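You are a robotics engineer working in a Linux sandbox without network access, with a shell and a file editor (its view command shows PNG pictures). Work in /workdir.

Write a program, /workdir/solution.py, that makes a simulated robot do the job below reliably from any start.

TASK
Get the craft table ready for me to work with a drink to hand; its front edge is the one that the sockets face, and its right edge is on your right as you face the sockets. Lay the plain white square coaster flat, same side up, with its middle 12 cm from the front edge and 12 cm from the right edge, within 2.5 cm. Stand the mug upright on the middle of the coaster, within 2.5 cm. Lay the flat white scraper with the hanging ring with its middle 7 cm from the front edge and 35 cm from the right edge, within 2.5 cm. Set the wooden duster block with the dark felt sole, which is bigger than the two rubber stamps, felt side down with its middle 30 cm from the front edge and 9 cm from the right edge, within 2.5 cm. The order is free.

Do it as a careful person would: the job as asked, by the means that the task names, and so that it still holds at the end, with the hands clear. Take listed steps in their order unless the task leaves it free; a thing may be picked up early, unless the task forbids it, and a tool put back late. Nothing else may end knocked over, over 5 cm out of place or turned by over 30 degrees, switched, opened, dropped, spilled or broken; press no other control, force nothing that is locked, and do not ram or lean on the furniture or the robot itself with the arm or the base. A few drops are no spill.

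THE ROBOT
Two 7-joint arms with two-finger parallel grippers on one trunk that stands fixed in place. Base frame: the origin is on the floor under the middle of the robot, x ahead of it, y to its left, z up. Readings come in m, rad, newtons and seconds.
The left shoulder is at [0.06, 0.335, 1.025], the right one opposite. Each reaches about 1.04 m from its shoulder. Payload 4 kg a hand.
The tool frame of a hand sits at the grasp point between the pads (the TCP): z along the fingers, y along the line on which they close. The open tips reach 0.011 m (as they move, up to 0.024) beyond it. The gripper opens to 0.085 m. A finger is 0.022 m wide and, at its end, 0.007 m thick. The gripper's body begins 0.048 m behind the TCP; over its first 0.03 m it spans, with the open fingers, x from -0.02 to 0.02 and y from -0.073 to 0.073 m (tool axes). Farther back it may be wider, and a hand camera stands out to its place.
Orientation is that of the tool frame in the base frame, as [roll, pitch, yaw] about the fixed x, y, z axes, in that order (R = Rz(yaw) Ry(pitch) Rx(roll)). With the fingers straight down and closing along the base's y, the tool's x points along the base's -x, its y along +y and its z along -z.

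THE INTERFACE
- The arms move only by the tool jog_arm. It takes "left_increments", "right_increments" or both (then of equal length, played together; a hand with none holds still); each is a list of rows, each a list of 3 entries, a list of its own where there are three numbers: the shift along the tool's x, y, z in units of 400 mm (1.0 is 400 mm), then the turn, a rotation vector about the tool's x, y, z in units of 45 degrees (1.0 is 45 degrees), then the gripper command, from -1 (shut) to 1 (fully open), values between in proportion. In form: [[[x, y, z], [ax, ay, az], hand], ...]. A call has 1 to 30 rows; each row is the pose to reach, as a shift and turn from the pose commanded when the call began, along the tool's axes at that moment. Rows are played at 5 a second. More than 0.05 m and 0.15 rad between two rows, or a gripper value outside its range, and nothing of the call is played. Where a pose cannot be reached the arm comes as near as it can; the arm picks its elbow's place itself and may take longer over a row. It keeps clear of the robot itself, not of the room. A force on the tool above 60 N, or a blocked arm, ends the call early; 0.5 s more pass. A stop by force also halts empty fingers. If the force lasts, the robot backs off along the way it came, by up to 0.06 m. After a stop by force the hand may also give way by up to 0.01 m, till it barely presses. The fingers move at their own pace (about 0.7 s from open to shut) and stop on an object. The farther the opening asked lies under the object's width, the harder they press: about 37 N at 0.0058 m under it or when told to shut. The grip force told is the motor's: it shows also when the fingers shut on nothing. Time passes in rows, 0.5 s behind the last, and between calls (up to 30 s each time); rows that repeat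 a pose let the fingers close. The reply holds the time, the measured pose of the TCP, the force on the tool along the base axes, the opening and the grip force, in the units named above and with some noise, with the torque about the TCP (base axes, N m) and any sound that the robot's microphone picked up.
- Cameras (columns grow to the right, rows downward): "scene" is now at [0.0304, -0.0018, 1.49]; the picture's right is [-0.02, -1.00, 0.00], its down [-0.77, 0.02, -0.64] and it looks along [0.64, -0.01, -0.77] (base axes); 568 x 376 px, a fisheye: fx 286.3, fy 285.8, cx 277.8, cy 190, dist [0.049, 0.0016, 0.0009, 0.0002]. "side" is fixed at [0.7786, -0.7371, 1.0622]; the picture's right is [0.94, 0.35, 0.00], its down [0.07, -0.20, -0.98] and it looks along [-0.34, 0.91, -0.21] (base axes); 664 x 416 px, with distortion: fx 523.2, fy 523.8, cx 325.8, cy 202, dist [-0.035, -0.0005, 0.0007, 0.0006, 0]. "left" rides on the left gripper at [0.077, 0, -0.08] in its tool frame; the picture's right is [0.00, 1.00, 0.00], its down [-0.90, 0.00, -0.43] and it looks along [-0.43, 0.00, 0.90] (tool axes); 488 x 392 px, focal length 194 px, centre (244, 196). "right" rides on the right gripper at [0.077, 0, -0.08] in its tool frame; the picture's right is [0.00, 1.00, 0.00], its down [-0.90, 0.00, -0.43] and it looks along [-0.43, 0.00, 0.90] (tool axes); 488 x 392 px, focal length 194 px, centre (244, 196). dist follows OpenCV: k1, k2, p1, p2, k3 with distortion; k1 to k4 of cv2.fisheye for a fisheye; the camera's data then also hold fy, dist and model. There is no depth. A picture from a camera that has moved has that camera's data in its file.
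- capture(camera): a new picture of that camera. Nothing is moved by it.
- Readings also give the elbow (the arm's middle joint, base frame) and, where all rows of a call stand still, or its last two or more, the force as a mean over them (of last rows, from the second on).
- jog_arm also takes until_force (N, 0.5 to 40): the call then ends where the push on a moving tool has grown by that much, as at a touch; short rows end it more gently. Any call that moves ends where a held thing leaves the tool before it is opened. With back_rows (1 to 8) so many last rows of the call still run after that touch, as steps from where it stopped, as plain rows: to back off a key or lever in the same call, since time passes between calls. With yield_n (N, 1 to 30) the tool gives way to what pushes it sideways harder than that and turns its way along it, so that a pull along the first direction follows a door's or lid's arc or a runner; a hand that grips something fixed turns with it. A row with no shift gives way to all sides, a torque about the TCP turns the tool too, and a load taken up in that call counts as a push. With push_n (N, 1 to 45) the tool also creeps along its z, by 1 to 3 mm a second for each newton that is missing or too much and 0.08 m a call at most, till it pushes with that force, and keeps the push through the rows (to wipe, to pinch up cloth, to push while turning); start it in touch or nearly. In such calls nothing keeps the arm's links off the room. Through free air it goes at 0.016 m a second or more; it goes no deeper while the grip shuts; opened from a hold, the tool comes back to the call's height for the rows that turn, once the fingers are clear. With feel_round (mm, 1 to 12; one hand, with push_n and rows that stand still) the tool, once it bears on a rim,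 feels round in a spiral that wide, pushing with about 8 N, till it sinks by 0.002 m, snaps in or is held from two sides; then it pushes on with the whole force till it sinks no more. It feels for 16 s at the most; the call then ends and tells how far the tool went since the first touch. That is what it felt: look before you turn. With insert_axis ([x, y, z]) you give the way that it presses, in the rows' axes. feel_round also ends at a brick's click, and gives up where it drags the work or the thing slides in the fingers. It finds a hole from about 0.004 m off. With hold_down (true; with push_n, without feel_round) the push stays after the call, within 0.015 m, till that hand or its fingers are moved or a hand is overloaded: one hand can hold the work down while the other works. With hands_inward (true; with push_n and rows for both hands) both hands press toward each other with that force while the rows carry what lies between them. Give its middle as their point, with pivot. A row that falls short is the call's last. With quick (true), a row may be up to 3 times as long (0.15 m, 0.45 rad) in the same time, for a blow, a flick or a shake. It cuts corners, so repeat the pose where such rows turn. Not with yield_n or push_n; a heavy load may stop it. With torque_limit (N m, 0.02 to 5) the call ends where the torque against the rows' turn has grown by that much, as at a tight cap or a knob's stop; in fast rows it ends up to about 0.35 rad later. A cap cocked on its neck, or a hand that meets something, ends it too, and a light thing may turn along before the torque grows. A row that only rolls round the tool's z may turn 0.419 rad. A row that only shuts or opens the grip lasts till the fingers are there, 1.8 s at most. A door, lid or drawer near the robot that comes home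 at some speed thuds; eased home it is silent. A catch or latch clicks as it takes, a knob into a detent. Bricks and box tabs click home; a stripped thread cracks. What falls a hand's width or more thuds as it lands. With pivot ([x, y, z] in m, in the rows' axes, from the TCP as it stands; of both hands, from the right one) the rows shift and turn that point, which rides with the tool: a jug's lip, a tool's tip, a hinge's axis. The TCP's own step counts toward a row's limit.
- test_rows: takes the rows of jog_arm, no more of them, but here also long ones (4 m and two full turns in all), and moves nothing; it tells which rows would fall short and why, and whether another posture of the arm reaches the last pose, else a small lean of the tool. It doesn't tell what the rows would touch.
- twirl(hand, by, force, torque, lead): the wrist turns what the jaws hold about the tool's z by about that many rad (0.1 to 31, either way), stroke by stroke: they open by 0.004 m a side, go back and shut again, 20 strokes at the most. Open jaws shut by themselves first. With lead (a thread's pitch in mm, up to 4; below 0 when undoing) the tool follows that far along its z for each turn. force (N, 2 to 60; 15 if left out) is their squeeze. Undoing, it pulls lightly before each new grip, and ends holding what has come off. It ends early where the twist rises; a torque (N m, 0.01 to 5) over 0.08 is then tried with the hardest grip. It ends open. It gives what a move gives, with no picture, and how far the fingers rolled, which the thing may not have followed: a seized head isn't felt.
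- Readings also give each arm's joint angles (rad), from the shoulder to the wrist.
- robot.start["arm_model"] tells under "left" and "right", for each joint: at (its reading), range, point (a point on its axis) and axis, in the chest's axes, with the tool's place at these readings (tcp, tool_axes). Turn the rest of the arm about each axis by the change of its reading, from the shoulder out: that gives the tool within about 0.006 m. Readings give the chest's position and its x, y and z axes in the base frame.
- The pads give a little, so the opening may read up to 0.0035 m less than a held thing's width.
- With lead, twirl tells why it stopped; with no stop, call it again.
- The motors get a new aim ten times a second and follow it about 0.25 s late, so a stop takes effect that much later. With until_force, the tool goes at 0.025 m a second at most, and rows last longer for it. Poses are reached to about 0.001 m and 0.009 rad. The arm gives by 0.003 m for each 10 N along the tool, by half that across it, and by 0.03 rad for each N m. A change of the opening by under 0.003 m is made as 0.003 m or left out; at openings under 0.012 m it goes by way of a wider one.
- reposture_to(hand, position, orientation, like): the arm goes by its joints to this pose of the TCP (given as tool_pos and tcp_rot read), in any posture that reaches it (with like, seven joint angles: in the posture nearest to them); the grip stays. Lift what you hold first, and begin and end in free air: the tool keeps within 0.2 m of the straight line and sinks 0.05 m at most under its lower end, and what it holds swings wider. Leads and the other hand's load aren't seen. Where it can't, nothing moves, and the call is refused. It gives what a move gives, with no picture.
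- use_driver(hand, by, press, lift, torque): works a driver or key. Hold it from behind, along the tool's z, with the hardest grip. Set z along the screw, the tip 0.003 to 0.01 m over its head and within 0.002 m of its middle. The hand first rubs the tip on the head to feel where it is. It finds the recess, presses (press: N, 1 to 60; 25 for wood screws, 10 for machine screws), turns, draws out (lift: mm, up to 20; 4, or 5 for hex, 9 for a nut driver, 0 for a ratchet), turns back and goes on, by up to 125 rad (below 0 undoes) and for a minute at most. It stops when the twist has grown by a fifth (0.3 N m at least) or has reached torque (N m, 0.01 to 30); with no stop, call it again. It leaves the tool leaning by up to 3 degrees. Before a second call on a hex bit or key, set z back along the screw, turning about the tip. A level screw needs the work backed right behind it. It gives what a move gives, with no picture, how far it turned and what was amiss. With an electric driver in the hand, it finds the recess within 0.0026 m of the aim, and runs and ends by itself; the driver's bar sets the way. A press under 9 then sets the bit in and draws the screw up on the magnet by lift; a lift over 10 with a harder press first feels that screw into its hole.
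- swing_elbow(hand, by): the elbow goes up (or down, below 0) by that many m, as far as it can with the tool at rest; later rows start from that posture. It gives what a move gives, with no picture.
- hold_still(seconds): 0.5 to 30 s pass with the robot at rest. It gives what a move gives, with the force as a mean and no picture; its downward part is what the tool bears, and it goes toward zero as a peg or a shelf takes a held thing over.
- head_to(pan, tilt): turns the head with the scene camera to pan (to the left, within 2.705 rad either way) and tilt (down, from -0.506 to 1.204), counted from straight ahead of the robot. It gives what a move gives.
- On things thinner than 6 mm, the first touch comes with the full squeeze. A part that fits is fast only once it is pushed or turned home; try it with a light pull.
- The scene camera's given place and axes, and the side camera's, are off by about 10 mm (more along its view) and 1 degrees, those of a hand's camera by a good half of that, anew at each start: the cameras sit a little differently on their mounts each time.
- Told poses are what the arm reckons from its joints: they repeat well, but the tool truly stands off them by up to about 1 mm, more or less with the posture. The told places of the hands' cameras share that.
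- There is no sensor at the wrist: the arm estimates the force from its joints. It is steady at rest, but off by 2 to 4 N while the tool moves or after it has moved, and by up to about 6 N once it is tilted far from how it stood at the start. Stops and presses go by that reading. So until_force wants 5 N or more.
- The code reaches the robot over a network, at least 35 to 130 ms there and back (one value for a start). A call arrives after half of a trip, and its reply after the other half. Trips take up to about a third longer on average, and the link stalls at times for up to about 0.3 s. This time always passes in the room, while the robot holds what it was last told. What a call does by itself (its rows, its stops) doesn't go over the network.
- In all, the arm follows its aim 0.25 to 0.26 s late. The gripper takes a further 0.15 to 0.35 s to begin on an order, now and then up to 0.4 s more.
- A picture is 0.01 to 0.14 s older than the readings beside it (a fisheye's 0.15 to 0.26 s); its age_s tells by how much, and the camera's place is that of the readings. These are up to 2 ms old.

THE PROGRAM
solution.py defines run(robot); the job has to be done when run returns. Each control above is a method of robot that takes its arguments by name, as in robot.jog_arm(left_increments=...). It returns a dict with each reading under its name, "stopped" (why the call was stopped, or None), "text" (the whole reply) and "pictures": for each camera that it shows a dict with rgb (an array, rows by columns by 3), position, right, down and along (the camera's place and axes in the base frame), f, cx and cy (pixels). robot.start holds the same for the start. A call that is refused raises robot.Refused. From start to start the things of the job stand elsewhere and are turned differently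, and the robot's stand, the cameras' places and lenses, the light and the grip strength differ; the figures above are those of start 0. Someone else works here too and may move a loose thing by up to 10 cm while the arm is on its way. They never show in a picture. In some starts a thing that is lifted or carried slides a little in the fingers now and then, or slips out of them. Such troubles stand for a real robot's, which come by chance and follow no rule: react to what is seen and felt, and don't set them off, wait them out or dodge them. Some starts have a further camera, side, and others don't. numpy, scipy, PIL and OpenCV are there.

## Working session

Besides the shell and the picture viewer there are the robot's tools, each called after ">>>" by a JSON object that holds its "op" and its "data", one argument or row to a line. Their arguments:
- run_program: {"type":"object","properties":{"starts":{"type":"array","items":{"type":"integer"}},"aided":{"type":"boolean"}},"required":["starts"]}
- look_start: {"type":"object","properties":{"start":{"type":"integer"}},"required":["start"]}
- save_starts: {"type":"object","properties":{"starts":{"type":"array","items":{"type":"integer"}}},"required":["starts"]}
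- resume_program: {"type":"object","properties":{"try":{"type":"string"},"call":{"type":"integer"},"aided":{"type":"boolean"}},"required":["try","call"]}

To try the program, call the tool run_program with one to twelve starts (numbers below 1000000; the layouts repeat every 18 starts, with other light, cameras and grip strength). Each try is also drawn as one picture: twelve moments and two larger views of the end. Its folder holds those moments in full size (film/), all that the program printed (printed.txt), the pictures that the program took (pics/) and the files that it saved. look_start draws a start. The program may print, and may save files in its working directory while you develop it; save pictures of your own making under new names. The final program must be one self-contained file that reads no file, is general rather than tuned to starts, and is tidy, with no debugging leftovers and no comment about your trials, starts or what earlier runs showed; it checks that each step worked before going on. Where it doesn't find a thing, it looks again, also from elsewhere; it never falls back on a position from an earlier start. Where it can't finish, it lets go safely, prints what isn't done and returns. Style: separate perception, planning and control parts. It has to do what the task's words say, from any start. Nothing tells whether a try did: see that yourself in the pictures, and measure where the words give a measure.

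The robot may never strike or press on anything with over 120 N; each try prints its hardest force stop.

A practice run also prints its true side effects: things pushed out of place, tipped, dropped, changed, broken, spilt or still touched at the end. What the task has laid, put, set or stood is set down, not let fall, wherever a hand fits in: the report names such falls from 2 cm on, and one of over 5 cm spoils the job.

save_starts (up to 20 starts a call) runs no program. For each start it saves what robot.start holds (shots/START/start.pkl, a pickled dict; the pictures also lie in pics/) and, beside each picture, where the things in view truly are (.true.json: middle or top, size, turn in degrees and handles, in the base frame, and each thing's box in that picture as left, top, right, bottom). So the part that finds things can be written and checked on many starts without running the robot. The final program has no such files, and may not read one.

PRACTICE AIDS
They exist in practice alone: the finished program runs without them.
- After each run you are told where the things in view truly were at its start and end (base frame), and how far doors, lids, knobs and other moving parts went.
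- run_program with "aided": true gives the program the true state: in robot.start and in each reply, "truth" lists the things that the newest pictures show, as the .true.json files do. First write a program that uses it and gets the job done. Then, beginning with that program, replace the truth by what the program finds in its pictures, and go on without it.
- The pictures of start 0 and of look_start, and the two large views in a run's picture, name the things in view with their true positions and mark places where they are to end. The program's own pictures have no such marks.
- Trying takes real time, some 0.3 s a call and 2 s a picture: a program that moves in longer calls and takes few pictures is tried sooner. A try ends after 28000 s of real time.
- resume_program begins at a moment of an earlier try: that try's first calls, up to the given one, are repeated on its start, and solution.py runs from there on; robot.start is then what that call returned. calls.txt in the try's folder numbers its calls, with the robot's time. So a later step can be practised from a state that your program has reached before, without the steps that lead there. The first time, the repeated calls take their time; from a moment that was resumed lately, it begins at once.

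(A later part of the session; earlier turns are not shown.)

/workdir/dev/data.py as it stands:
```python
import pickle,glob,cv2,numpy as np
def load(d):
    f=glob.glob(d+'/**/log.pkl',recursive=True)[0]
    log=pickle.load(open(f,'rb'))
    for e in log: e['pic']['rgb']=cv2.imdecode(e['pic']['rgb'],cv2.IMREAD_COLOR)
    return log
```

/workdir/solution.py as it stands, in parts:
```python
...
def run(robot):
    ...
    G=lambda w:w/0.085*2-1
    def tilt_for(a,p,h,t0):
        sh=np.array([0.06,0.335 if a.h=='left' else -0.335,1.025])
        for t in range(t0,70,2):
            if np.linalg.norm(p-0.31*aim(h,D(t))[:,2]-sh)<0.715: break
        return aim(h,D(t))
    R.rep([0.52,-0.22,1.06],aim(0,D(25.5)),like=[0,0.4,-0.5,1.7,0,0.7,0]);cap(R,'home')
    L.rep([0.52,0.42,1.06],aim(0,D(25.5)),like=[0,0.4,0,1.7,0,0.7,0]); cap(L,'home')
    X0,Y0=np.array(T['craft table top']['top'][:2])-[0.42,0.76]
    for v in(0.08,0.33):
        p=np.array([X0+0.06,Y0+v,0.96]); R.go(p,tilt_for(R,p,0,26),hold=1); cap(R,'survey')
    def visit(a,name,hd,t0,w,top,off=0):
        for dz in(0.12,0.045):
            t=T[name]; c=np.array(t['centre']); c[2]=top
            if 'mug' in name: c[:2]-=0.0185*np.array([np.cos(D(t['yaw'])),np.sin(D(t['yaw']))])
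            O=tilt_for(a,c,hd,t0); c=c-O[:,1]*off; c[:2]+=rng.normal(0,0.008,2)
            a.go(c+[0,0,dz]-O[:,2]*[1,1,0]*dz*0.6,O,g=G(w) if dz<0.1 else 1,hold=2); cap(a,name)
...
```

View /workdir/dev/t.png

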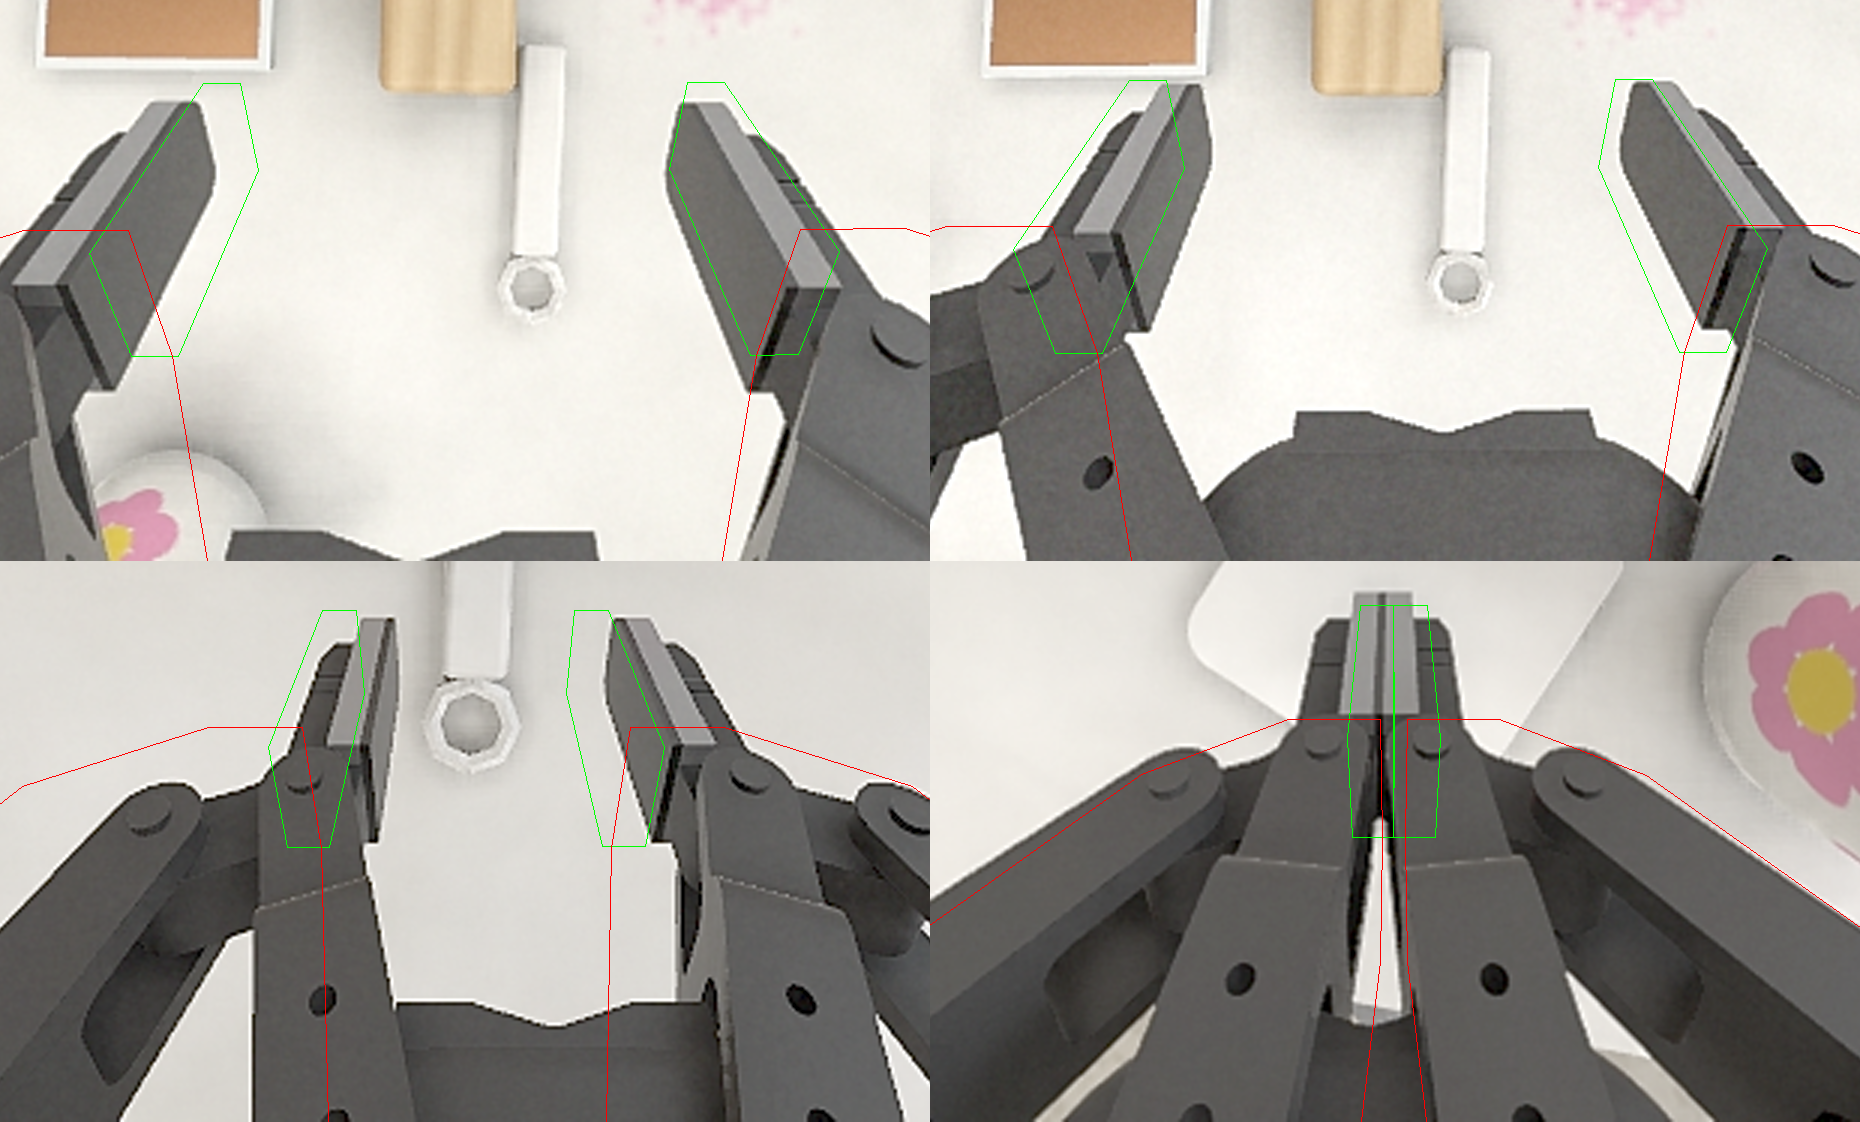

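```bash
mkdir -p /workdir/parts; cd /workdir/parts; cat > 0_head.py <<'E'
"""Get the craft table ready: coaster, mug on the coaster, scraper and duster.

The robot stands at the table's front edge, facing the sockets.  All measuring is done with the two
hand cameras.  The duster and the scraper are picked up across their width and the mug by its wall.
The coaster is wider than the gripper opens, so it is slid under the shut fingertips.

Parts: geometry, perception, planning, control, and the job that ties them together.
Lengths are in m, angles in rad, places in the robot's base frame.
"""
import itertools
from dataclasses import dataclass, field, replace

import cv2
import numpy as np
from scipy import ndimage
from scipy.optimize import least_squares
from scipy.sparse import coo_matrix
from scipy.sparse.csgraph import dijkstra
from scipy.spatial.transform import Rotation, Slerp

UP = np.array([0.0, 0.0, 1.0])
HANDS = ("left", "right")
FULL_OPENING = 0.085
FINGER_WIDTH = 0.022
PAD_LENGTH = 0.0375
PAD_THICKNESS = 0.0075


class Setback(Exception):
    """A step did not work out; the job looks again and tries anew."""


# ======================================================================================
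# Geometry
# ======================================================================================

def direction(angle):
    return np.array([np.cos(angle), np.sin(angle)])


def turned(points, angle):
    """Plane points turned about the origin."""
    c, s = np.cos(angle), np.sin(angle)
    return np.asarray(points, float) @ np.array([[c, s], [-s, c]])


def wrapped(angle):
    return (angle + np.pi) % (2 * np.pi) - np.pi


def at_height(xy, z):
    xy = np.asarray(xy, float)
    return np.concatenate([xy, np.broadcast_to(z, xy.shape[:-1])[..., None]], axis=-1)


def distance(a, b):
    return float(np.linalg.norm(np.subtract(a, b)))


def unit(vectors):
    return vectors / np.maximum(np.linalg.norm(vectors, axis=-1, keepdims=True), 1e-12)


def corners(xs, ys, zs):
    return np.array(list(itertools.product(xs, ys, zs)), float)


def tool_axes(heading, lean):
    """Tool axes with level jaws and the camera on top, the fingers leaning towards the heading."""
    ahead = at_height(direction(heading), 0.0)
    z = ahead * np.sin(lean) - UP * np.cos(lean)
    x = ahead * np.cos(lean) + UP * np.sin(lean)
    return np.column_stack([x, np.cross(z, x), z])


def tip_reach(opening):
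    """How far the fingertips stand out beyond the TCP; they swing forward as they shut."""
    return np.sqrt(0.057 ** 2 - (opening / 2 - 0.006) ** 2) - 0.0327


def tip_drop(opening, lean):
    """How far the lowest corner of the fingertips lies below the TCP."""
    return tip_reach(opening) * np.cos(lean) + FINGER_WIDTH / 2 * np.sin(lean)


def hand_hulls(opening):
    """Corner points (tool frame) of convex parts that cover what the camera sees of its own hand."""
    side, tip = opening / 2, tip_reach(opening)
    pad = np.vstack([corners((-0.011, 0.011), (side, side + PAD_THICKNESS), (tip, tip - PAD_LENGTH)),
                     corners((-0.008, 0.008), (side + 0.015,), (tip - 0.008, tip - PAD_LENGTH))])
    links = np.vstack([corners((-0.0135, 0.0135), (side, side + 0.016), (tip - 0.036,)),
                       corners((-0.0195, 0.0195), (side + 0.002, side + 0.031), (tip - 0.050,)),
                       corners((-0.0195, 0.0195), (0.008, 0.073), (-0.085,))])
    palm = corners((-0.0375, 0.02), (-0.03, 0.03), (-0.069, -0.085))
    return [pad, pad * [1, -1, 1], links, links * [1, -1, 1], palm]


E
cat > 1_perception.py <<'E'
# ======================================================================================
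# Perception
# ======================================================================================

def line_edge(start, end, spacing=0.004):
    """Points on a straight piece of an anticlockwise outline, each with its outward normal."""
    start, end = np.array(start, float), np.array(end, float)
    count = max(2, round(distance(start, end) / spacing))
    points = start + (np.arange(count)[:, None] + 0.5) / count * (end - start)
    return np.hstack([points, np.tile(turned(unit(end - start), -np.pi / 2), (count, 1))])


def arc_edge(centre, radius, start=0.0, end=2 * np.pi, hole=False, spacing=0.004):
    count = max(1, round(radius * (end - start) / spacing))
    radial = direction(start + (np.arange(count) + 0.5) / count * (end - start)).T
    return np.hstack([np.array(centre) + radius * radial, -radial if hole else radial])


def rounded_box_edge(length, width, radius):
    pieces = []
    for quarter in range(4):
        a, b = (length / 2, width / 2) if quarter % 2 == 0 else (width / 2, length / 2)
        piece = np.vstack([line_edge((a, radius - b), (a, b - radius)),
                           arc_edge((a - radius, b - radius), radius, 0.0, np.pi / 2)])
        pieces.append(turned(piece.reshape(-1, 2), quarter * np.pi / 2).reshape(-1, 4))
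    return np.vstack(pieces)


def patch(xs, ys, spacing=0.008):
    """Points that fill a rectangle."""
    ticks = [np.linspace(a, b, max(2, round((b - a) / spacing))) for a, b in (xs, ys)]
    return np.array(list(itertools.product(*ticks)))


@dataclass(frozen=True, eq=False)
class Kind:
    """What a thing looks like from above, in its own frame."""
    name: str
    size: tuple             # length, width and height of its body
    outline: np.ndarray     # rows of x, y, outward normal
    inside: np.ndarray      # points that have its colour
    cue: str                # the View layer that drops across the outline
    colour: str             # the View layer that is high inside
    period: float           # the turn after which it looks the same; 0 if round
    flank: float = 0.0      # how far down its sides have the colour of its top
    contrast: float = 0.02  # the drop per pixel that makes a fair edge


COASTER = Kind("coaster", (0.095, 0.095, 0.008), rounded_box_edge(0.095, 0.095, 0.012),
               patch((-0.036, 0.036), (-0.036, 0.036)), "light", "white", np.pi / 2)
SCRAPER = Kind("scraper", (0.117, 0.020, 0.008),
               np.vstack([line_edge((-0.026, -0.01), (0.0585, -0.01)),
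                          line_edge((0.0585, -0.01), (0.0585, 0.01), 0.002),
                          line_edge((0.0585, 0.01), (-0.026, 0.01)),
                          arc_edge((-0.0435, 0.0), 0.015, 0.9, 2 * np.pi - 0.9),
                          arc_edge((-0.0435, 0.0), 0.008, hole=True)]),
               patch((-0.024, 0.052), (-0.004, 0.004)), "light", "white", 2 * np.pi)
DUSTER = Kind("duster", (0.090, 0.055, 0.032), rounded_box_edge(0.090, 0.055, 0.005),
              patch((-0.038, 0.038), (-0.021, 0.021)), "wood", "wood", np.pi, flank=0.022, contrast=0.06)
MUG = Kind("mug", (0.082, 0.082, 0.095), arc_edge((0.0, 0.0), 0.037),
           patch((-0.022, 0.022), (-0.022, 0.022)), "pink", "pink", 0.0, contrast=0.06)
CORNER = Kind("table corner", (0.0, 0.0, 0.0),
              np.vstack([line_edge((0.0, 0.25), (0.0, 0.0), 0.01), line_edge((0.0, 0.0), (0.25, 0.0), 0.01)]),
              patch((0.015, 0.2), (0.015, 0.08), 0.02), "light", "white", 2 * np.pi, contrast=0.06)
THINGS = (DUSTER, COASTER, SCRAPER, MUG)
HANDLE_REACH = 0.078


@dataclass(frozen=True, eq=False)
class Thing:
    """A thing where it was seen; the mug's yaw is the way its handle points."""
    kind: Kind
    xy: np.ndarray
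    yaw: float
    foot: float
    score: float = 0.0

    @property
    def top(self):
        return self.foot + self.kind.size[2]

    def place(self, points, z):
        return at_height(self.xy + turned(points, self.yaw), z)


@dataclass(frozen=True, eq=False)
class Camera:
    position: np.ndarray
    axes: np.ndarray        # columns: the picture's right, its down, the line of sight
    focal: float
    centre: np.ndarray

    def project(self, points):
        local = (points - self.position) @ self.axes
        return self.centre + self.focal * local[..., :2] / np.maximum(local[..., 2:], 1e-3)

    def project_edge(self, points, tangents):
        """Pixels of outline points, and the outward normals there for an anticlockwise outline."""
        pixels = self.project(points)
        return pixels, turned(unit(self.project(points + 1e-4 * tangents) - pixels), np.pi / 2)

    def corrected(self, error):
        """This camera shifted by error[:3] and turned by error[3:], along its own axes."""
        return replace(self, position=self.position + self.axes @ error[:3],
                       axes=self.axes @ Rotation.from_rotvec(error[3:]).as_matrix())


@dataclass(frozen=True, eq=False)
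class Shot:
    """A hand camera's picture as it was told, with the state of that hand."""
    rgb: np.ndarray
    camera: Camera
    tool_position: np.ndarray
    tool_axes: np.ndarray
    opening: float

    def from_tool(self, points):
        return self.tool_position + points @ self.tool_axes.T


def ramp(values, low, high):
    return np.clip((values - low) / (high - low), 0.0, 1.0)


def sample(layer, pixels, outside=0.0):
    return ndimage.map_coordinates(layer, [pixels[..., 1], pixels[..., 0]], order=1, cval=outside)


def colour_layers(rgb):
    """Brightness and likeness to each colour, judged against the white of the table."""
    smooth = cv2.GaussianBlur(rgb.astype(np.float32), (0, 0), 0.8) + 4.0
    darkest = smooth.min(axis=2)
    white = np.median(smooth[darkest > 0.8 * np.percentile(darkest, 95)], axis=0)
    red, green, blue = np.log(smooth / white).transpose(2, 0, 1)
    light = (red + green + blue) / 3
    tint = np.maximum.reduce([red, green, blue]) - np.minimum.reduce([red, green, blue])
    return {
        "light": light,
        "white": ramp(light, -0.5, -0.3) * ramp(tint, 0.2, 0.1),
        "wood": ramp(green - blue, 0.08, 0.32) * ramp(red - green, 0.0, 0.1) * ramp(light, -1.5, -1.1),
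        "pink": ramp(red - green, 0.1, 0.6) * ramp(blue - green, -0.02, 0.08),
        "clutter": np.maximum(ramp(red - blue, 0.3, 0.45), ramp(red, -0.45, -0.65)),
    }


class View:
    """A picture ready for measuring: true camera, colour layers, and where the hand is not in the way."""

    def __init__(self, shot, mount_error):
        self.camera = shot.camera.corrected(mount_error)
        self.layers = colour_layers(shot.rgb)
        self.clear = np.ones(shot.rgb.shape[:2], np.float32)
        for hull in hand_hulls(shot.opening):
            self.mask(shot.from_tool(hull))

    def mask(self, hull):
        """Leave out whatever lies behind the convex hull of these points."""
        border = cv2.convexHull(np.clip(self.camera.project(hull), -5000, 5000).astype(np.int32))
        cv2.fillConvexPoly(self.clear, border, 0.0)
        cv2.polylines(self.clear, [border], True, 0.0, 7)

    def read(self, layer, points):
        return sample(self.layers[layer], self.camera.project(points))

    def sees(self, points):
        return sample(self.clear, self.camera.project(points))


def snap_to_edges(layer, pixels, normals, span):
    """Offset along each normal to the steepest drop of the layer within the span, and that drop."""
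    offsets = np.arange(-span - 1.0, span + 1.1, 0.5)
    profile = sample(layer, pixels[:, None] + offsets[:, None] * normals[:, None], np.nan)
    drop = np.nan_to_num(profile[:, :-2] - profile[:, 2:])
    peak = 1 + drop[:, 1:-1].argmax(axis=1)
    before, best, after = (drop[np.arange(len(drop)), peak + k] for k in (-1, 0, 1))
    nudge = np.clip((after - before) / np.maximum(4 * best - 2 * before - 2 * after, 1e-6), -1, 1)
    return offsets[peak + 1] + 0.5 * nudge, np.maximum(best, 0.0)


def fit_edges(model, layers, clears, start, spread, contrast, spans):
    """Adjust parameters until the outline model(parameters) lies on the edges in the pictures.

    The model gives pixels and normals for each picture; spread is how far each parameter is expected
    to be off.  Returns the parameters, and for every outline point how well it is borne out
    and whether it is in sight.
    """
    def snap(parameters, span):
        columns = []
        for (pixels, normals), layer, clear in zip(model(parameters), layers, clears):
            offset, drop = snap_to_edges(layer, pixels, normals, span)
            columns.append((pixels + offset[:, None] * normals, normals,
                            drop / np.hypot(drop, contrast), sample(clear, pixels)))
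        return [np.concatenate(column) for column in zip(*columns)]

    def misfit(steps, targets, normals, weights):
        pixels = np.vstack([pixels for pixels, _ in model(start + steps * spread)])
        return np.concatenate([weights * ((pixels - targets) * normals).sum(axis=1), steps])

    steps = np.zeros(len(start))
    for span in spans:
        targets, normals, strength, seen = snap(start + steps * spread, span)
        steps = least_squares(misfit, steps, args=(targets, normals, strength ** 2 * seen),
                              loss="soft_l1", f_scale=0.4, max_nfev=12).x
    _, _, strength, seen = snap(start + steps * spread, 0.5)
    return start + steps * spread, strength, seen


def calibrate_mount(shots):
    """Where a hand camera truly sits, from the outline of the open fingers in its pictures."""
    shot = shots[0]
    side, tip, half = shot.opening / 2, tip_reach(shot.opening), FINGER_WIDTH / 2
    border = np.array([(half, side + PAD_THICKNESS, tip), (half, side, tip), (-half, side, tip),
                       (-half, side, tip - PAD_LENGTH), (-half, side + 0.004, tip - PAD_LENGTH)])
    points, tangents = [], []
    for finger in (border[::-1], border * [1, -1, 1]):
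        for start, end in itertools.pairwise(finger):
            count = round(distance(start, end) / 0.002) + 2
            points.append(start + np.linspace(0.25, 0.75, count)[:, None] * (end - start))
            tangents.append(np.tile(unit(start - end), (count, 1)))
    points, tangents = shot.from_tool(np.vstack(points)), np.vstack(tangents) @ shot.tool_axes.T
    shade = -np.exp(np.max([colour_layers(each.rgb)["light"] for each in shots], axis=0))

    def model(error):
        return [shot.camera.corrected(error).project_edge(points, tangents)]

    normals = model(np.zeros(6))[0][1]
    ticks = np.arange(-0.016, 0.0161, 0.001)
    shifts = corners(ticks, ticks, ticks[::2])
    pixels = shot.camera.project(points - (shifts @ shot.camera.axes.T)[:, None])
    step = np.minimum(sample(shade, pixels - 2 * normals) - sample(shade, pixels + 2 * normals), 0.4)
    start = np.concatenate([shifts[step.mean(axis=1).argmax()], np.zeros(3)])
    error, strength, _ = fit_edges(model, [shade], [np.ones_like(shade)], start,
                                   np.repeat([0.01, 0.015], 3), 0.05, (3.0, 2.0, 1.0))
    if strength.mean() < 0.7:
        raise Setback("a hand camera does not show its fingers clearly")
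    return error


def candidates(views, kind, foot, centre, extent, yaws, cell=0.002, count=4):
    """The likeliest poses of a kind within the extent around the centre, by template matching."""
    margin = int(np.hypot(*kind.outline[:, :2].T).max() / cell) + 2
    ticks = [np.arange(-int(half / cell) - margin, int(half / cell) + margin + 1) * cell for half in extent]
    grid = at_height(np.stack(np.meshgrid(*ticks, indexing="ij"), axis=-1) + centre, foot + kind.size[2])
    slopes, colour, seen = 0.0, 0.0, 0.0
    for view in views:
        clear = view.sees(grid)
        slope = np.stack(np.gradient(ndimage.gaussian_filter(view.read(kind.cue, grid), 0.7)), axis=-1)
        slope /= np.hypot(np.linalg.norm(slope, axis=-1, keepdims=True), kind.contrast)
        clear = ndimage.minimum_filter(clear, 5)
        slopes = slopes + slope * clear[..., None]
        colour = colour + (view.read(kind.colour, grid) - 1.0) * clear
        seen = seen + clear
    evidence = (np.dstack([slopes, colour]) / np.maximum(seen, 1.0)[..., None]).astype(np.float32)

    scores = []
    for yaw in yaws:
        template = np.zeros((2 * margin + 1, 2 * margin + 1, 3), np.float32)
        rim, core = (tuple(np.round(turned(points, yaw) / cell + margin).astype(int).T)
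                     for points in (kind.outline[:, :2], kind.inside))
        np.add.at(template[..., :2], rim, -turned(kind.outline[:, 2:], yaw) / len(kind.outline))
        np.add.at(template[..., 2], core, 1.0 / len(kind.inside))
        scores.append(cv2.matchTemplate(evidence, template, cv2.TM_CCORR))
    best, best_yaw = np.max(scores, axis=0), np.argmax(scores, axis=0)
    peaks = np.argwhere((best == ndimage.maximum_filter(best, 9)) & (best > 0.15))
    peaks = sorted(map(tuple, peaks), key=lambda peak: -best[peak])[:count]
    return [Thing(kind, grid[i + margin, j + margin, :2], yaws[best_yaw[i, j]], foot) for i, j in peaks]


def refine(views, guess, height_spread=1e-5, least_seen=0.45, spans=(4.0, 2.0, 1.0)):
    """The guess fitted to the pictures, scored from 0 to 1 by its edges and its colour."""
    kind = guess.kind

    def posed(parameters):
        return Thing(kind, parameters[:2], parameters[2], parameters[3])

    def model(parameters):
        thing, outlines = posed(parameters), []
        normals = turned(kind.outline[:, 2:], thing.yaw)
        for view in views:
            points = thing.place(kind.outline[:, :2], thing.top)
            facing = ((view.camera.position - points)[:, :2] * normals).sum(axis=1) > 0
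            points[facing, 2] -= kind.flank
            outlines.append(view.camera.project_edge(points, at_height(turned(normals, np.pi / 2), 0.0)))
        return outlines

    parameters, strength, seen = fit_edges(
        model, [view.layers[kind.cue] for view in views], [view.clear for view in views],
        np.array([*guess.xy, guess.yaw, guess.foot]),
        np.array([0.02, 0.02, 0.3 if kind.period else 1e-5, height_spread]), kind.contrast, spans)
    thing = posed(parameters)
    strength, seen = strength.reshape(len(views), -1), seen.reshape(len(views), -1)
    edges = (strength * seen).sum() / max(seen.sum(), 1.0) * min(1.0, seen.max(axis=0).mean() / least_seen)
    inside = thing.place(kind.inside, thing.top)
    clear = np.array([view.sees(inside) for view in views])
    colour = np.array([view.read(kind.colour, inside) for view in views])
    return replace(thing, score=edges * ((colour * clear).sum() + 1.0) / (clear.sum() + 1.0))


def find(views, kind, foot, centre, extent):
    """All matches for a kind within the extent around the centre, the best first."""
    yaws = np.arange(0.0, kind.period, np.radians(5)) if kind.period else [0.0]
    found = [refine(views, guess) for guess in candidates(views, kind, foot, centre, extent, yaws)]
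    return sorted(found, key=lambda thing: -thing.score)


E
cd ../dev; cat > ev.py <<'E'
import sys,time,glob; sys.path.insert(0,'.')
from data import *
exec(open('../parts/0_head.py').read()+open('../parts/1_perception.py').read())
np.set_printoptions(precision=1,suppress=True,linewidth=200)
NAMES={'blank coaster':COASTER,'scraper':SCRAPER,'felt duster block':DUSTER,'printed mug':MUG}
def shot(e):
    p=e['pic']; return Shot(p['rgb'],Camera(np.array(p['position']),np.column_stack([p['right'],p['down'],p['along']]),p['f'],np.array([p['cx'],p['cy']])),*e['pose'],e['w'])
def true(t):
    k=NAMES[t['name']]; xy=np.array(t['centre'][:2]); yaw=np.radians(t['yaw'])
    if k is MUG: xy=xy-0.0185*direction(yaw)
    if k is SCRAPER: yaw+=np.pi/2
    return Thing(k,xy,yaw,t['foot_top_z'][0])
def mounts(log):
    return {h:calibrate_mount([shot(e) for e in log if e['hand']==h and e['w']>0.084][:5]) for h in HANDS}
E
cat > e1.py <<'E'
exec(open('ev.py').read())
res={}
for d in sorted(glob.glob('../runs/005_*')):
    log=load(d); t0=time.time(); M=mounts(log); print(d[-7:],{h:np.r_[m[:3]*1000,np.degrees(m[3:])] for h,m in M.items()},round(time.time()-t0,1))
    for e in log:
        v=View(shot(e),M[e['hand']])
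        for n,t in e['truth'].items():
            if n not in NAMES: continue
            tr=true(t)
            if v.sees(tr.place(tr.kind.outline[:,:2],tr.top)).mean()<0.5: continue
            f=refine([v],tr); g=refine([v],tr,height_spread=0.05)
            res.setdefault((n,'near' if e['tag']==n else 'far'),[]).append([*(f.xy-tr.xy)*1000,np.degrees(f.yaw-tr.yaw),f.score*100,(g.foot-tr.foot)*1000,v.camera.position[2]*1000-740])
for k,r in sorted(res.items()):
    r=np.array(r); print(k,len(r),'mean',r.mean(0),'sd',r.std(0),'max',np.abs(r).max(0)[:3],'minscore',np.sort(r[:,3])[:5])
E
python3 e1.py
```

```text
start18 {'left': array([-1.4, -5.1, 14.6, -0.1, -0.1, -0.2]), 'right': array([ 4.4,  0.2,  8.3, -0.2,  0.1, -0.2])} 0.9
start19 {'left': array([-2.9, 14.6,  7.7,  6. ,  0.1,  0.7]), 'right': array([ 0. , -2.1,  4.3,  0.8, -0.1,  0.2])} 0.7
start20 {'left': array([ 2.5, 16.3,  2. ,  6.8, -0. ,  0.1]), 'right': array([-7.6, 12.5, -4.5,  7.1, -0.1,  0.1])} 0.9
start21 {'left': array([  3.8,   9.7, -13.6,   6.9,   0.2,   0.3]), 'right': array([ 1.6,  7.8, -1.2,  5.5,  0.2,  0.2])} 0.8
start22 {'left': array([ 3. , 14.2, -7.5,  6.6, -0.1, -0.7]), 'right': array([-4.6, 12.2, -7.4,  6.6, -0. ,  0.2])} 1.1
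start23 {'left': array([ 0.5,  0.2, 14.3,  0. ,  0. , -0.4]), 'right': array([ -0.3,  16.7, -17.3,   8.9,  -0.1,   0.1])} 0.8
start24 {'left': array([ 3.4, 11. ,  0.4,  6. ,  0.3,  0.2]), 'right': array([-0.1,  7.7, -1.1,  4.6,  0.1,  0. ])} 1.0
start25 {'left': array([-1.3, 13.7, -3. ,  7.1,  0.2,  0.4]), 'right': array([-0.2, 14.7,  1.3,  7.2,  0.1, -0. ])} 1.0
start26 {'left': array([ 0.1, 17.8, -3.2,  8. , -0.3, -0.5]), 'right': array([  1.5,  13.2, -12.4,   8. ,   0.1,   0.4])} 1.0
('blank coaster', 'far') 41 mean [  3.7   1.9   3.   49.8   1.4 343.5] sd [ 6.9  5.1  7.6 32.6  9.7 55. ] max [21.6 16.5 28.4] minscore [4.6 4.7 5.4 8.5 8.9]
('blank coaster', 'near') 18 mean [  7.6  -2.   -0.2  81.4   0.8 211.2] sd [ 6.2  2.2  2.4 29.2  7.5 38.6] max [19.5  6.5 10.1] minscore [ 9.3 10.2 47.8 59.4 77.2]
('felt duster block', 'far') 74 mean [  2.7   0.8   2.   27.6  -5.6 308.4] sd [ 5.4  4.5  7.1 22.  13.2 74.5] max [12.8 11.6 26.5] minscore [1.8 2.1 2.7 2.9 3.2]
('felt duster block', 'near') 18 mean [  4.2   0.1   0.3  44.8 -11.2 228.1] sd [ 2.2  1.2  2.2  7.5  1.5 38.2] max [7.6 2.2 4.9] minscore [26.1 37.3 39.9 40.2 40.7]
('printed mug', 'far') 33 mean [  4.2   0.4  -0.   39.   -7.2 362.6] sd [ 5.6  3.8  0.  37.5 18.8 52.4] max [15.9 13.   0. ] minscore [2.5 3.5 4.4 5.9 7.5]
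('printed mug', 'near') 18 mean [  7.7  -1.6   0.   85.7  -5.3 277.4] sd [ 5.8  1.8  0.  26.  14.  38.5] max [15.9  7.2  0. ] minscore [ 1.8 25.2 86.1 88.7 91.1]
('scraper', 'far') 72 mean [  4.4   0.9  -0.4  46.8 -18.4 313.6] sd [ 5.3  3.5  4.1 21.6 27.9 70.5] max [16.2  9.2 17.9] minscore [13.3 13.6 13.9 14.2 16.6]
('scraper', 'near') 18 mean [  2.4   0.2  -0.   65.5 -11.6 216.2] sd [ 2.3  0.6  0.6 10.   5.4 38.4] max [6.8 1.3 1.4] minscore [50.6 53.  57.4 58.4 58.7]
```

```bash
cd /workdir/dev; sed -i 's/np.repeat(\[0.01, 0.015\], 3), 0.05/np.array([0.01, 0.01, 0.01, 1e-5, 1e-5, 0.015]), 0.05/' ../parts/1_perception.py; cat > e2.py <<'E'
exec(open('ev.py').read())
ims=[]
for s,k in((18,4),(22,4),(20,10),(24,10)):
    log=load(f'../runs/005_start{s}'); e=log[k]; M=mounts(log); sh=shot(e); cam=sh.camera.corrected(M[e['hand']]); print(M[e['hand']]*1000)
    im=e['pic']['rgb'][:,:,::-1]; S=4; im=(255*(im/255.)**0.55).astype(np.uint8)
    big=cv2.resize(im,None,fx=S,fy=S,interpolation=cv2.INTER_CUBIC)
    for P in hand_hulls(sh.opening):
        q=(cam.project(sh.from_tool(P))+0.5)*S-0.5
        cv2.polylines(big,[cv2.convexHull(np.round(q).astype(np.int32))],True,(0,0,255),1)
    ims.append(big[215*S:,125*S:365*S])
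cv2.imwrite('t.png',np.vstack([np.hstack(ims[:2]),np.hstack(ims[2:])]))
E
python3 e2.py
```

```text
[ 4.6  0.5  8.2 -0.   0.  -2.2]
[-4.5  0.7 -3.7 -0.   0.   4.1]
[ 2.5  5.6  5.4  0.  -0.   1.4]
[ 4.1  1.6  3.8 -0.   0.   6. ]
```

View /workdir/dev/t.png

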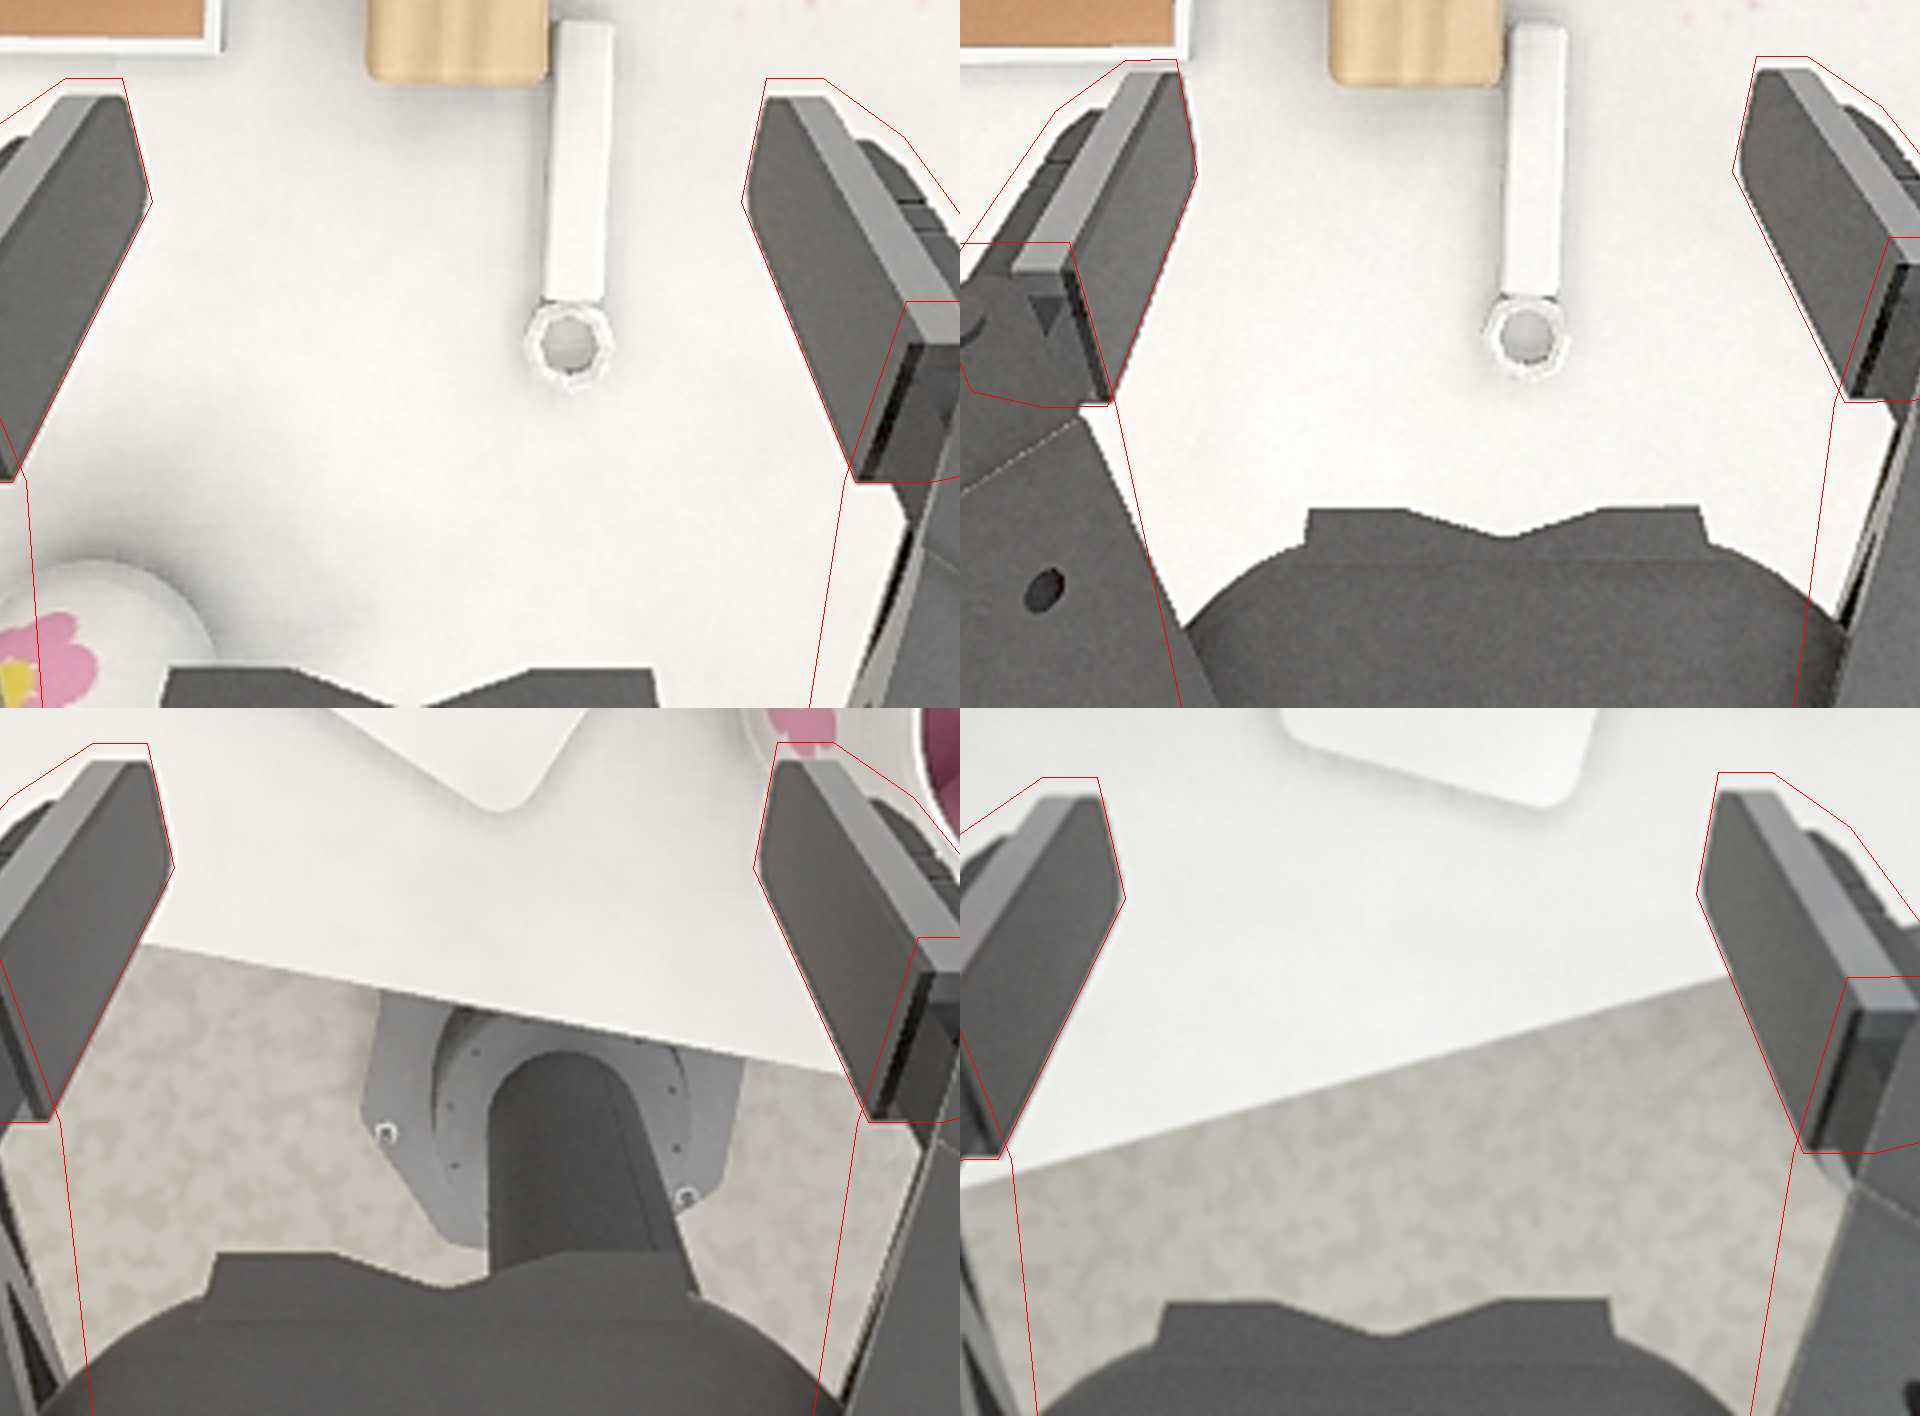

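```bash
cd /workdir/dev; cat > e3.py <<'E'
exec(open('ev.py').read())
import pickle
TK=Kind("t",(0,0,0),np.vstack([line_edge((0.0,1.1),(0.0,0.0),0.015),line_edge((0.0,0.0),(0.45,0.0),0.015)]),patch((0,1),(0,1)),"light","white",1)
out={}
for d in sorted(glob.glob('../runs/005_*')):
    log=load(d); M=mounts(log); X=np.array(log[-1]['known']['craft table top']['top'][:2])-[0.42,0.76]
    for h in HANDS:
        items=[]
        for e in log:
            if e['hand']!=h: continue
            sh=shot(e); v=View(sh,M[h])
            ths=[true(t) for n,t in e['truth'].items() if n in NAMES and n!='felt duster block']+[Thing(TK,X,0.,0.74)]
            for th in ths:
                P=th.place(th.kind.outline[:,:2],th.top); Tn=at_height(turned(turned(th.kind.outline[:,2:],th.yaw),np.pi/2),0.)
                ok=v.sees(P)>0.9
                if ok.sum()>10: items.append((sh,v,th,P[ok],Tn[ok]))
        def model(err): return [sh.camera.corrected(err).project_edge(P,Tn) for sh,v,th,P,Tn in items]
        lay=[v.layers[th.kind.cue] if th.kind is not TK else np.exp(v.layers['light']) for sh,v,th,P,Tn in items]
        err,st,seen=fit_edges(model,lay,[i[1].clear for i in items],M[h],np.repeat([0.02,0.03],3),0.02,(6,4,3,2,1,1))
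        offs={}
        for (px,nn),l,it in zip(model(err),lay,items):
            o,s=snap_to_edges(l,px,nn,2); dist=np.linalg.norm(it[3]-it[0].camera.position,axis=1)
            offs.setdefault(it[2].kind.name,[]).append(o[s>0.015])
        print(d[-2:],h,np.r_[err[:3]*1000,np.degrees(err[3:])],'finger diff',(M[h]-err)[:3]*1000,round(st.mean(),2),{k:(round(float(np.median(np.concatenate(o))),2),round(float(np.median(np.abs(np.concatenate(o)))),2)) for k,o in offs.items()})
        out[d,h]=err
pickle.dump(out,open('truemount.pkl','wb'))
E
python3 e3.py
```

```text
18 left [-1.8 -5.1 12.9 -0.   0.  -0.2] finger diff [0.2 0.1 1.6] 0.92 {'coaster': (-0.08, 0.15), 'mug': (-0.78, 0.9), 't': (-0.05, 0.12), 'scraper': (-0.44, 0.55)}
18 right [ 3.7 -0.9  6.7 -0.4  0.1 -0.4] finger diff [0.9 1.4 1.5] 0.9 {'coaster': (-0.09, 0.19), 'mug': (-0.92, 0.92), 'scraper': (-0.76, 0.79), 't': (-0.03, 0.26)}
19 left [-3.6  5.6  9.1 -0.1  0.2  0.6] finger diff [0.9 0.1 1.7] 0.94 {'coaster': (-0.01, 0.14), 'mug': (-0.87, 0.87), 't': (0.03, 0.15), 'scraper': (-0.32, 0.43)}
19 right [-1.5 -3.2  5.3 -0.3  0.3 -0.1] finger diff [ 1.2  0.1 -0.3] 0.91 {'mug': (-0.86, 0.86), 'scraper': (-0.77, 0.82), 't': (-0.11, 0.2)}
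20 left [ 2.4  5.9  4.   0.2 -0.1  0.2] finger diff [ 0.  -0.3  1.5] 0.94 {'coaster': (-0.01, 0.15), 'mug': (-0.75, 0.81), 't': (-0.1, 0.14), 'scraper': (-0.45, 0.66)}
20 right [-8.4  0.8 -0.9 -0.1  0.2 -0.2] finger diff [ 0.5 -0.3  0.6] 0.89 {'coaster': (-0.07, 0.23), 'mug': (-0.5, 0.54), 'scraper': (-0.79, 0.8), 't': (-0.08, 0.17)}
21 left [  4.3  -4.7 -10.   -0.9   0.1   0.3] finger diff [0.1 1.9 0.8] 0.94 {'coaster': (-0.07, 0.16), 'mug': (-0.67, 0.67), 'scraper': (-0.27, 0.35), 't': (0.03, 0.1)}
21 right [ 1.9 -1.5  0.1  0.2 -0.   0.3] finger diff [0.3 0.4 2.2] 0.85 {'mug': (-1.46, 1.46), 'scraper': (-0.67, 0.7), 't': (0.03, 0.12)}
22 left [ 2.4  2.2 -5.6 -0.  -0.1 -0.7] finger diff [0.2 0.6 1.5] 0.93 {'coaster': (-0.08, 0.21), 'mug': (-0.57, 0.57), 'scraper': (-0.25, 0.33), 't': (-0.02, 0.15)}
22 right [-5.1  0.8 -4.9 -0.   0.2  0.2] finger diff [ 0.6 -0.1  1.2] 0.87 {'scraper': (-0.73, 0.79), 't': (-0.04, 0.16), 'mug': (-0.35, 0.86)}
23 left [ 0.7  0.4 12.4  0.3 -0.  -0.3] finger diff [-0.2 -0.3  1.9] 0.89 {'coaster': (-0.07, 0.2), 'mug': (-0.69, 0.69), 'scraper': (-0.27, 0.46), 't': (-0.01, 0.15)}
23 right [ -0.1  -1.  -14.7   0.2  -0.2   0.1] finger diff [-0.4  0.8  2. ] 0.87 {'mug': (-1.29, 1.29), 'scraper': (-0.68, 0.72), 't': (-0.03, 0.16), 'coaster': (-0.05, 0.22)}
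24 left [3.1 1.5 2.  0.2 0.3 0.3] finger diff [1.  0.1 1.8] 0.93 {'coaster': (-0.05, 0.17), 'mug': (-1.01, 1.07), 't': (0.1, 0.23), 'scraper': (-0.07, 0.35)}
24 right [-1.4 -1.6  0.3 -0.5  0.5 -0.4] finger diff [1.4 1.9 1.4] 0.87 {'scraper': (-0.79, 0.8), 't': (-0.02, 0.18), 'mug': (-1.38, 1.38)}
25 left [-0.6  1.6 -1.5 -0.   0.2  0.4] finger diff [-0.2  0.4  2.4] 0.94 {'coaster': (-0.07, 0.25), 't': (-0.03, 0.11), 'mug': (-0.59, 0.59), 'scraper': (-0.39, 0.49)}
25 right [-1.3  2.9  4.5 -0.2  0.4 -0.2] finger diff [1.3 0.3 0.7] 0.9 {'coaster': (-0.1, 0.18), 'mug': (-0.96, 0.96), 'scraper': (-0.76, 0.78), 't': (-0.03, 0.25)}
26 left [ 0.4  4.6 -2.2  0.3 -0.7 -0.3] finger diff [-1.2  0.1  2.9] 0.93 {'coaster': (0.05, 0.22), 't': (0.07, 0.22), 'mug': (-1.25, 1.25), 'scraper': (-0.47, 0.49)}
26 right [ 2.3 -3.1 -8.4 -0.4  0.   0.4] finger diff [-0.4  1.8  0.6] 0.87 {'mug': (-1.34, 1.34), 'scraper': (-0.69, 0.74), 't': (-0.07, 0.2), 'coaster': (-0.73, 0.73)}
```

```bash
cd /workdir/dev; cat > e4.py <<'E'
exec(open('ev.py').read())
import pickle
np.set_printoptions(precision=2)
TM=pickle.load(open('truemount.pkl','rb'))
items=[]
for d in sorted(glob.glob('../runs/005_*')):
    log=load(d)
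    for h in HANDS:
        shots=[shot(e) for e in log if e['hand']==h and e['w']>0.084][:5]
        shade=-np.exp(np.max([colour_layers(s.rgb)["light"] for s in shots],axis=0))
        items.append((shots[0],shots[0].camera.corrected(TM[d,h]),shade))
side=0.0426; tip=0.011
def segs(p):
    xa,yb,xc,yc,yd,zd,xp,zp,yp=p
    A=(xa,side+0.006,tip);B=(xa,side+yb,tip);C=(xc,side+yc,tip);D=(-0.011,side+yd,zd);E=(-0.011,side+0.004,zd)
    return [(A,B),(B,C),(C,D),(D,E),((xp+0.006,yp,zp),(xp,yp,zp)),((xp,yp,zp),(xp,yp*0.52,zp))]
def pts(p):
    P=[];T=[]
    for m in(1,-1):
        for k,(a,b) in enumerate(segs(p)):
            a=np.array(a)*[1,m,1];b=np.array(b)*[1,m,1]
            P.append(a+np.linspace(.25,.75,5)[:,None]*(b-a)); T.append(np.tile(unit(b-a)*m,(5,1)))
    return np.vstack(P),np.vstack(T)
def model(p):
    P,T=pts(p); return [c.project_edge(s.from_tool(P),T@s.tool_axes.T) for s,c,_ in items]
# first guess of the palm from two pictures
s,c,shade=items[9]
for px in((125+(1308-960)/4,215+508/4),(125+(1700-960)/4,215+508/4)):
    r=c.axes@np.r_[(np.array(px)-c.centre)/c.focal,1]; o=s.tool_axes.T@(c.position-s.tool_position); r=s.tool_axes.T@r
    print([ (o+r*(z-o[2])/r[2])*1000 for z in(-0.048,-0.055,-0.07)])
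import sys
for xp,zp,yp in eval(sys.argv[1]):
    p0=np.array([0.009,0,-0.0105,0,0,-0.0265,xp,zp,yp])
    p,st,seen=fit_edges(model,[i[2] for i in items],[np.ones_like(i[2]) for i in items],p0,np.full(9,0.02),0.05,(8,6,4,2,1,1))
    print(p*1000,st.reshape(len(items),12,5).mean((0,2)))
    O=np.array([snap_to_edges(i[2],px,n,3)[0] for (px,n),i in zip(model(p),items)]).reshape(len(items),12,5).mean(2); print(O.mean(0),O.std(0))
E
python3 e4.py "[]"
```

```text
[array([  6.91, -15.67, -48.  ]), array([ 20.3 , -13.68, -55.  ]), array([ 49.  ,  -9.42, -70.  ])]
[array([  6.4,  16.8, -48. ]), array([ 19.88,  12.67, -55.  ]), array([ 48.79,   3.83, -70.  ])]
```

```bash
cd /workdir/dev; python3 e4.py "[(0.0105,-0.05,0.0155),(0.016,-0.053,0.0143),(0.02,-0.055,0.0132)]"
```

```text
[array([  6.91, -15.67, -48.  ]), array([ 20.3 , -13.68, -55.  ]), array([ 49.  ,  -9.42, -70.  ])]
[array([  6.4,  16.8, -48. ]), array([ 19.88,  12.67, -55.  ]), array([ 48.79,   3.83, -70.  ])]
[  7.92   0.68 -11.63   0.69   0.39 -27.14   9.13 -48.99  14.53] [0.98 0.98 0.97 0.95 0.15 0.78 0.99 0.99 0.98 0.97 0.07 0.77]
[ 0.1   0.23  0.18 -0.1   0.12 -0.01  0.07 -0.25 -0.3  -0.29 -0.29  0.08] [0.66 0.65 0.74 1.07 1.64 1.61 0.46 0.7  0.71 0.92 1.79 1.66]
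[  7.92   0.68 -11.63   0.69   0.39 -27.14   9.14 -49.    14.53] [0.98 0.98 0.97 0.95 0.15 0.78 0.99 0.99 0.98 0.97 0.07 0.77]
[ 0.1   0.23  0.18 -0.1   0.08 -0.01  0.07 -0.25 -0.3  -0.29 -0.29  0.08] [0.66 0.65 0.74 1.07 1.64 1.61 0.46 0.7  0.71 0.92 1.79 1.66]
[  7.92   0.68 -11.63   0.69   0.39 -27.14   9.14 -49.    14.53] [0.98 0.98 0.97 0.95 0.15 0.78 0.99 0.99 0.98 0.97 0.07 0.77]
[ 0.1   0.23  0.18 -0.1   0.08 -0.01  0.07 -0.25 -0.3  -0.29 -0.29  0.08] [0.66 0.65 0.74 1.07 1.64 1.61 0.46 0.7  0.71 0.92 1.79 1.66]
```

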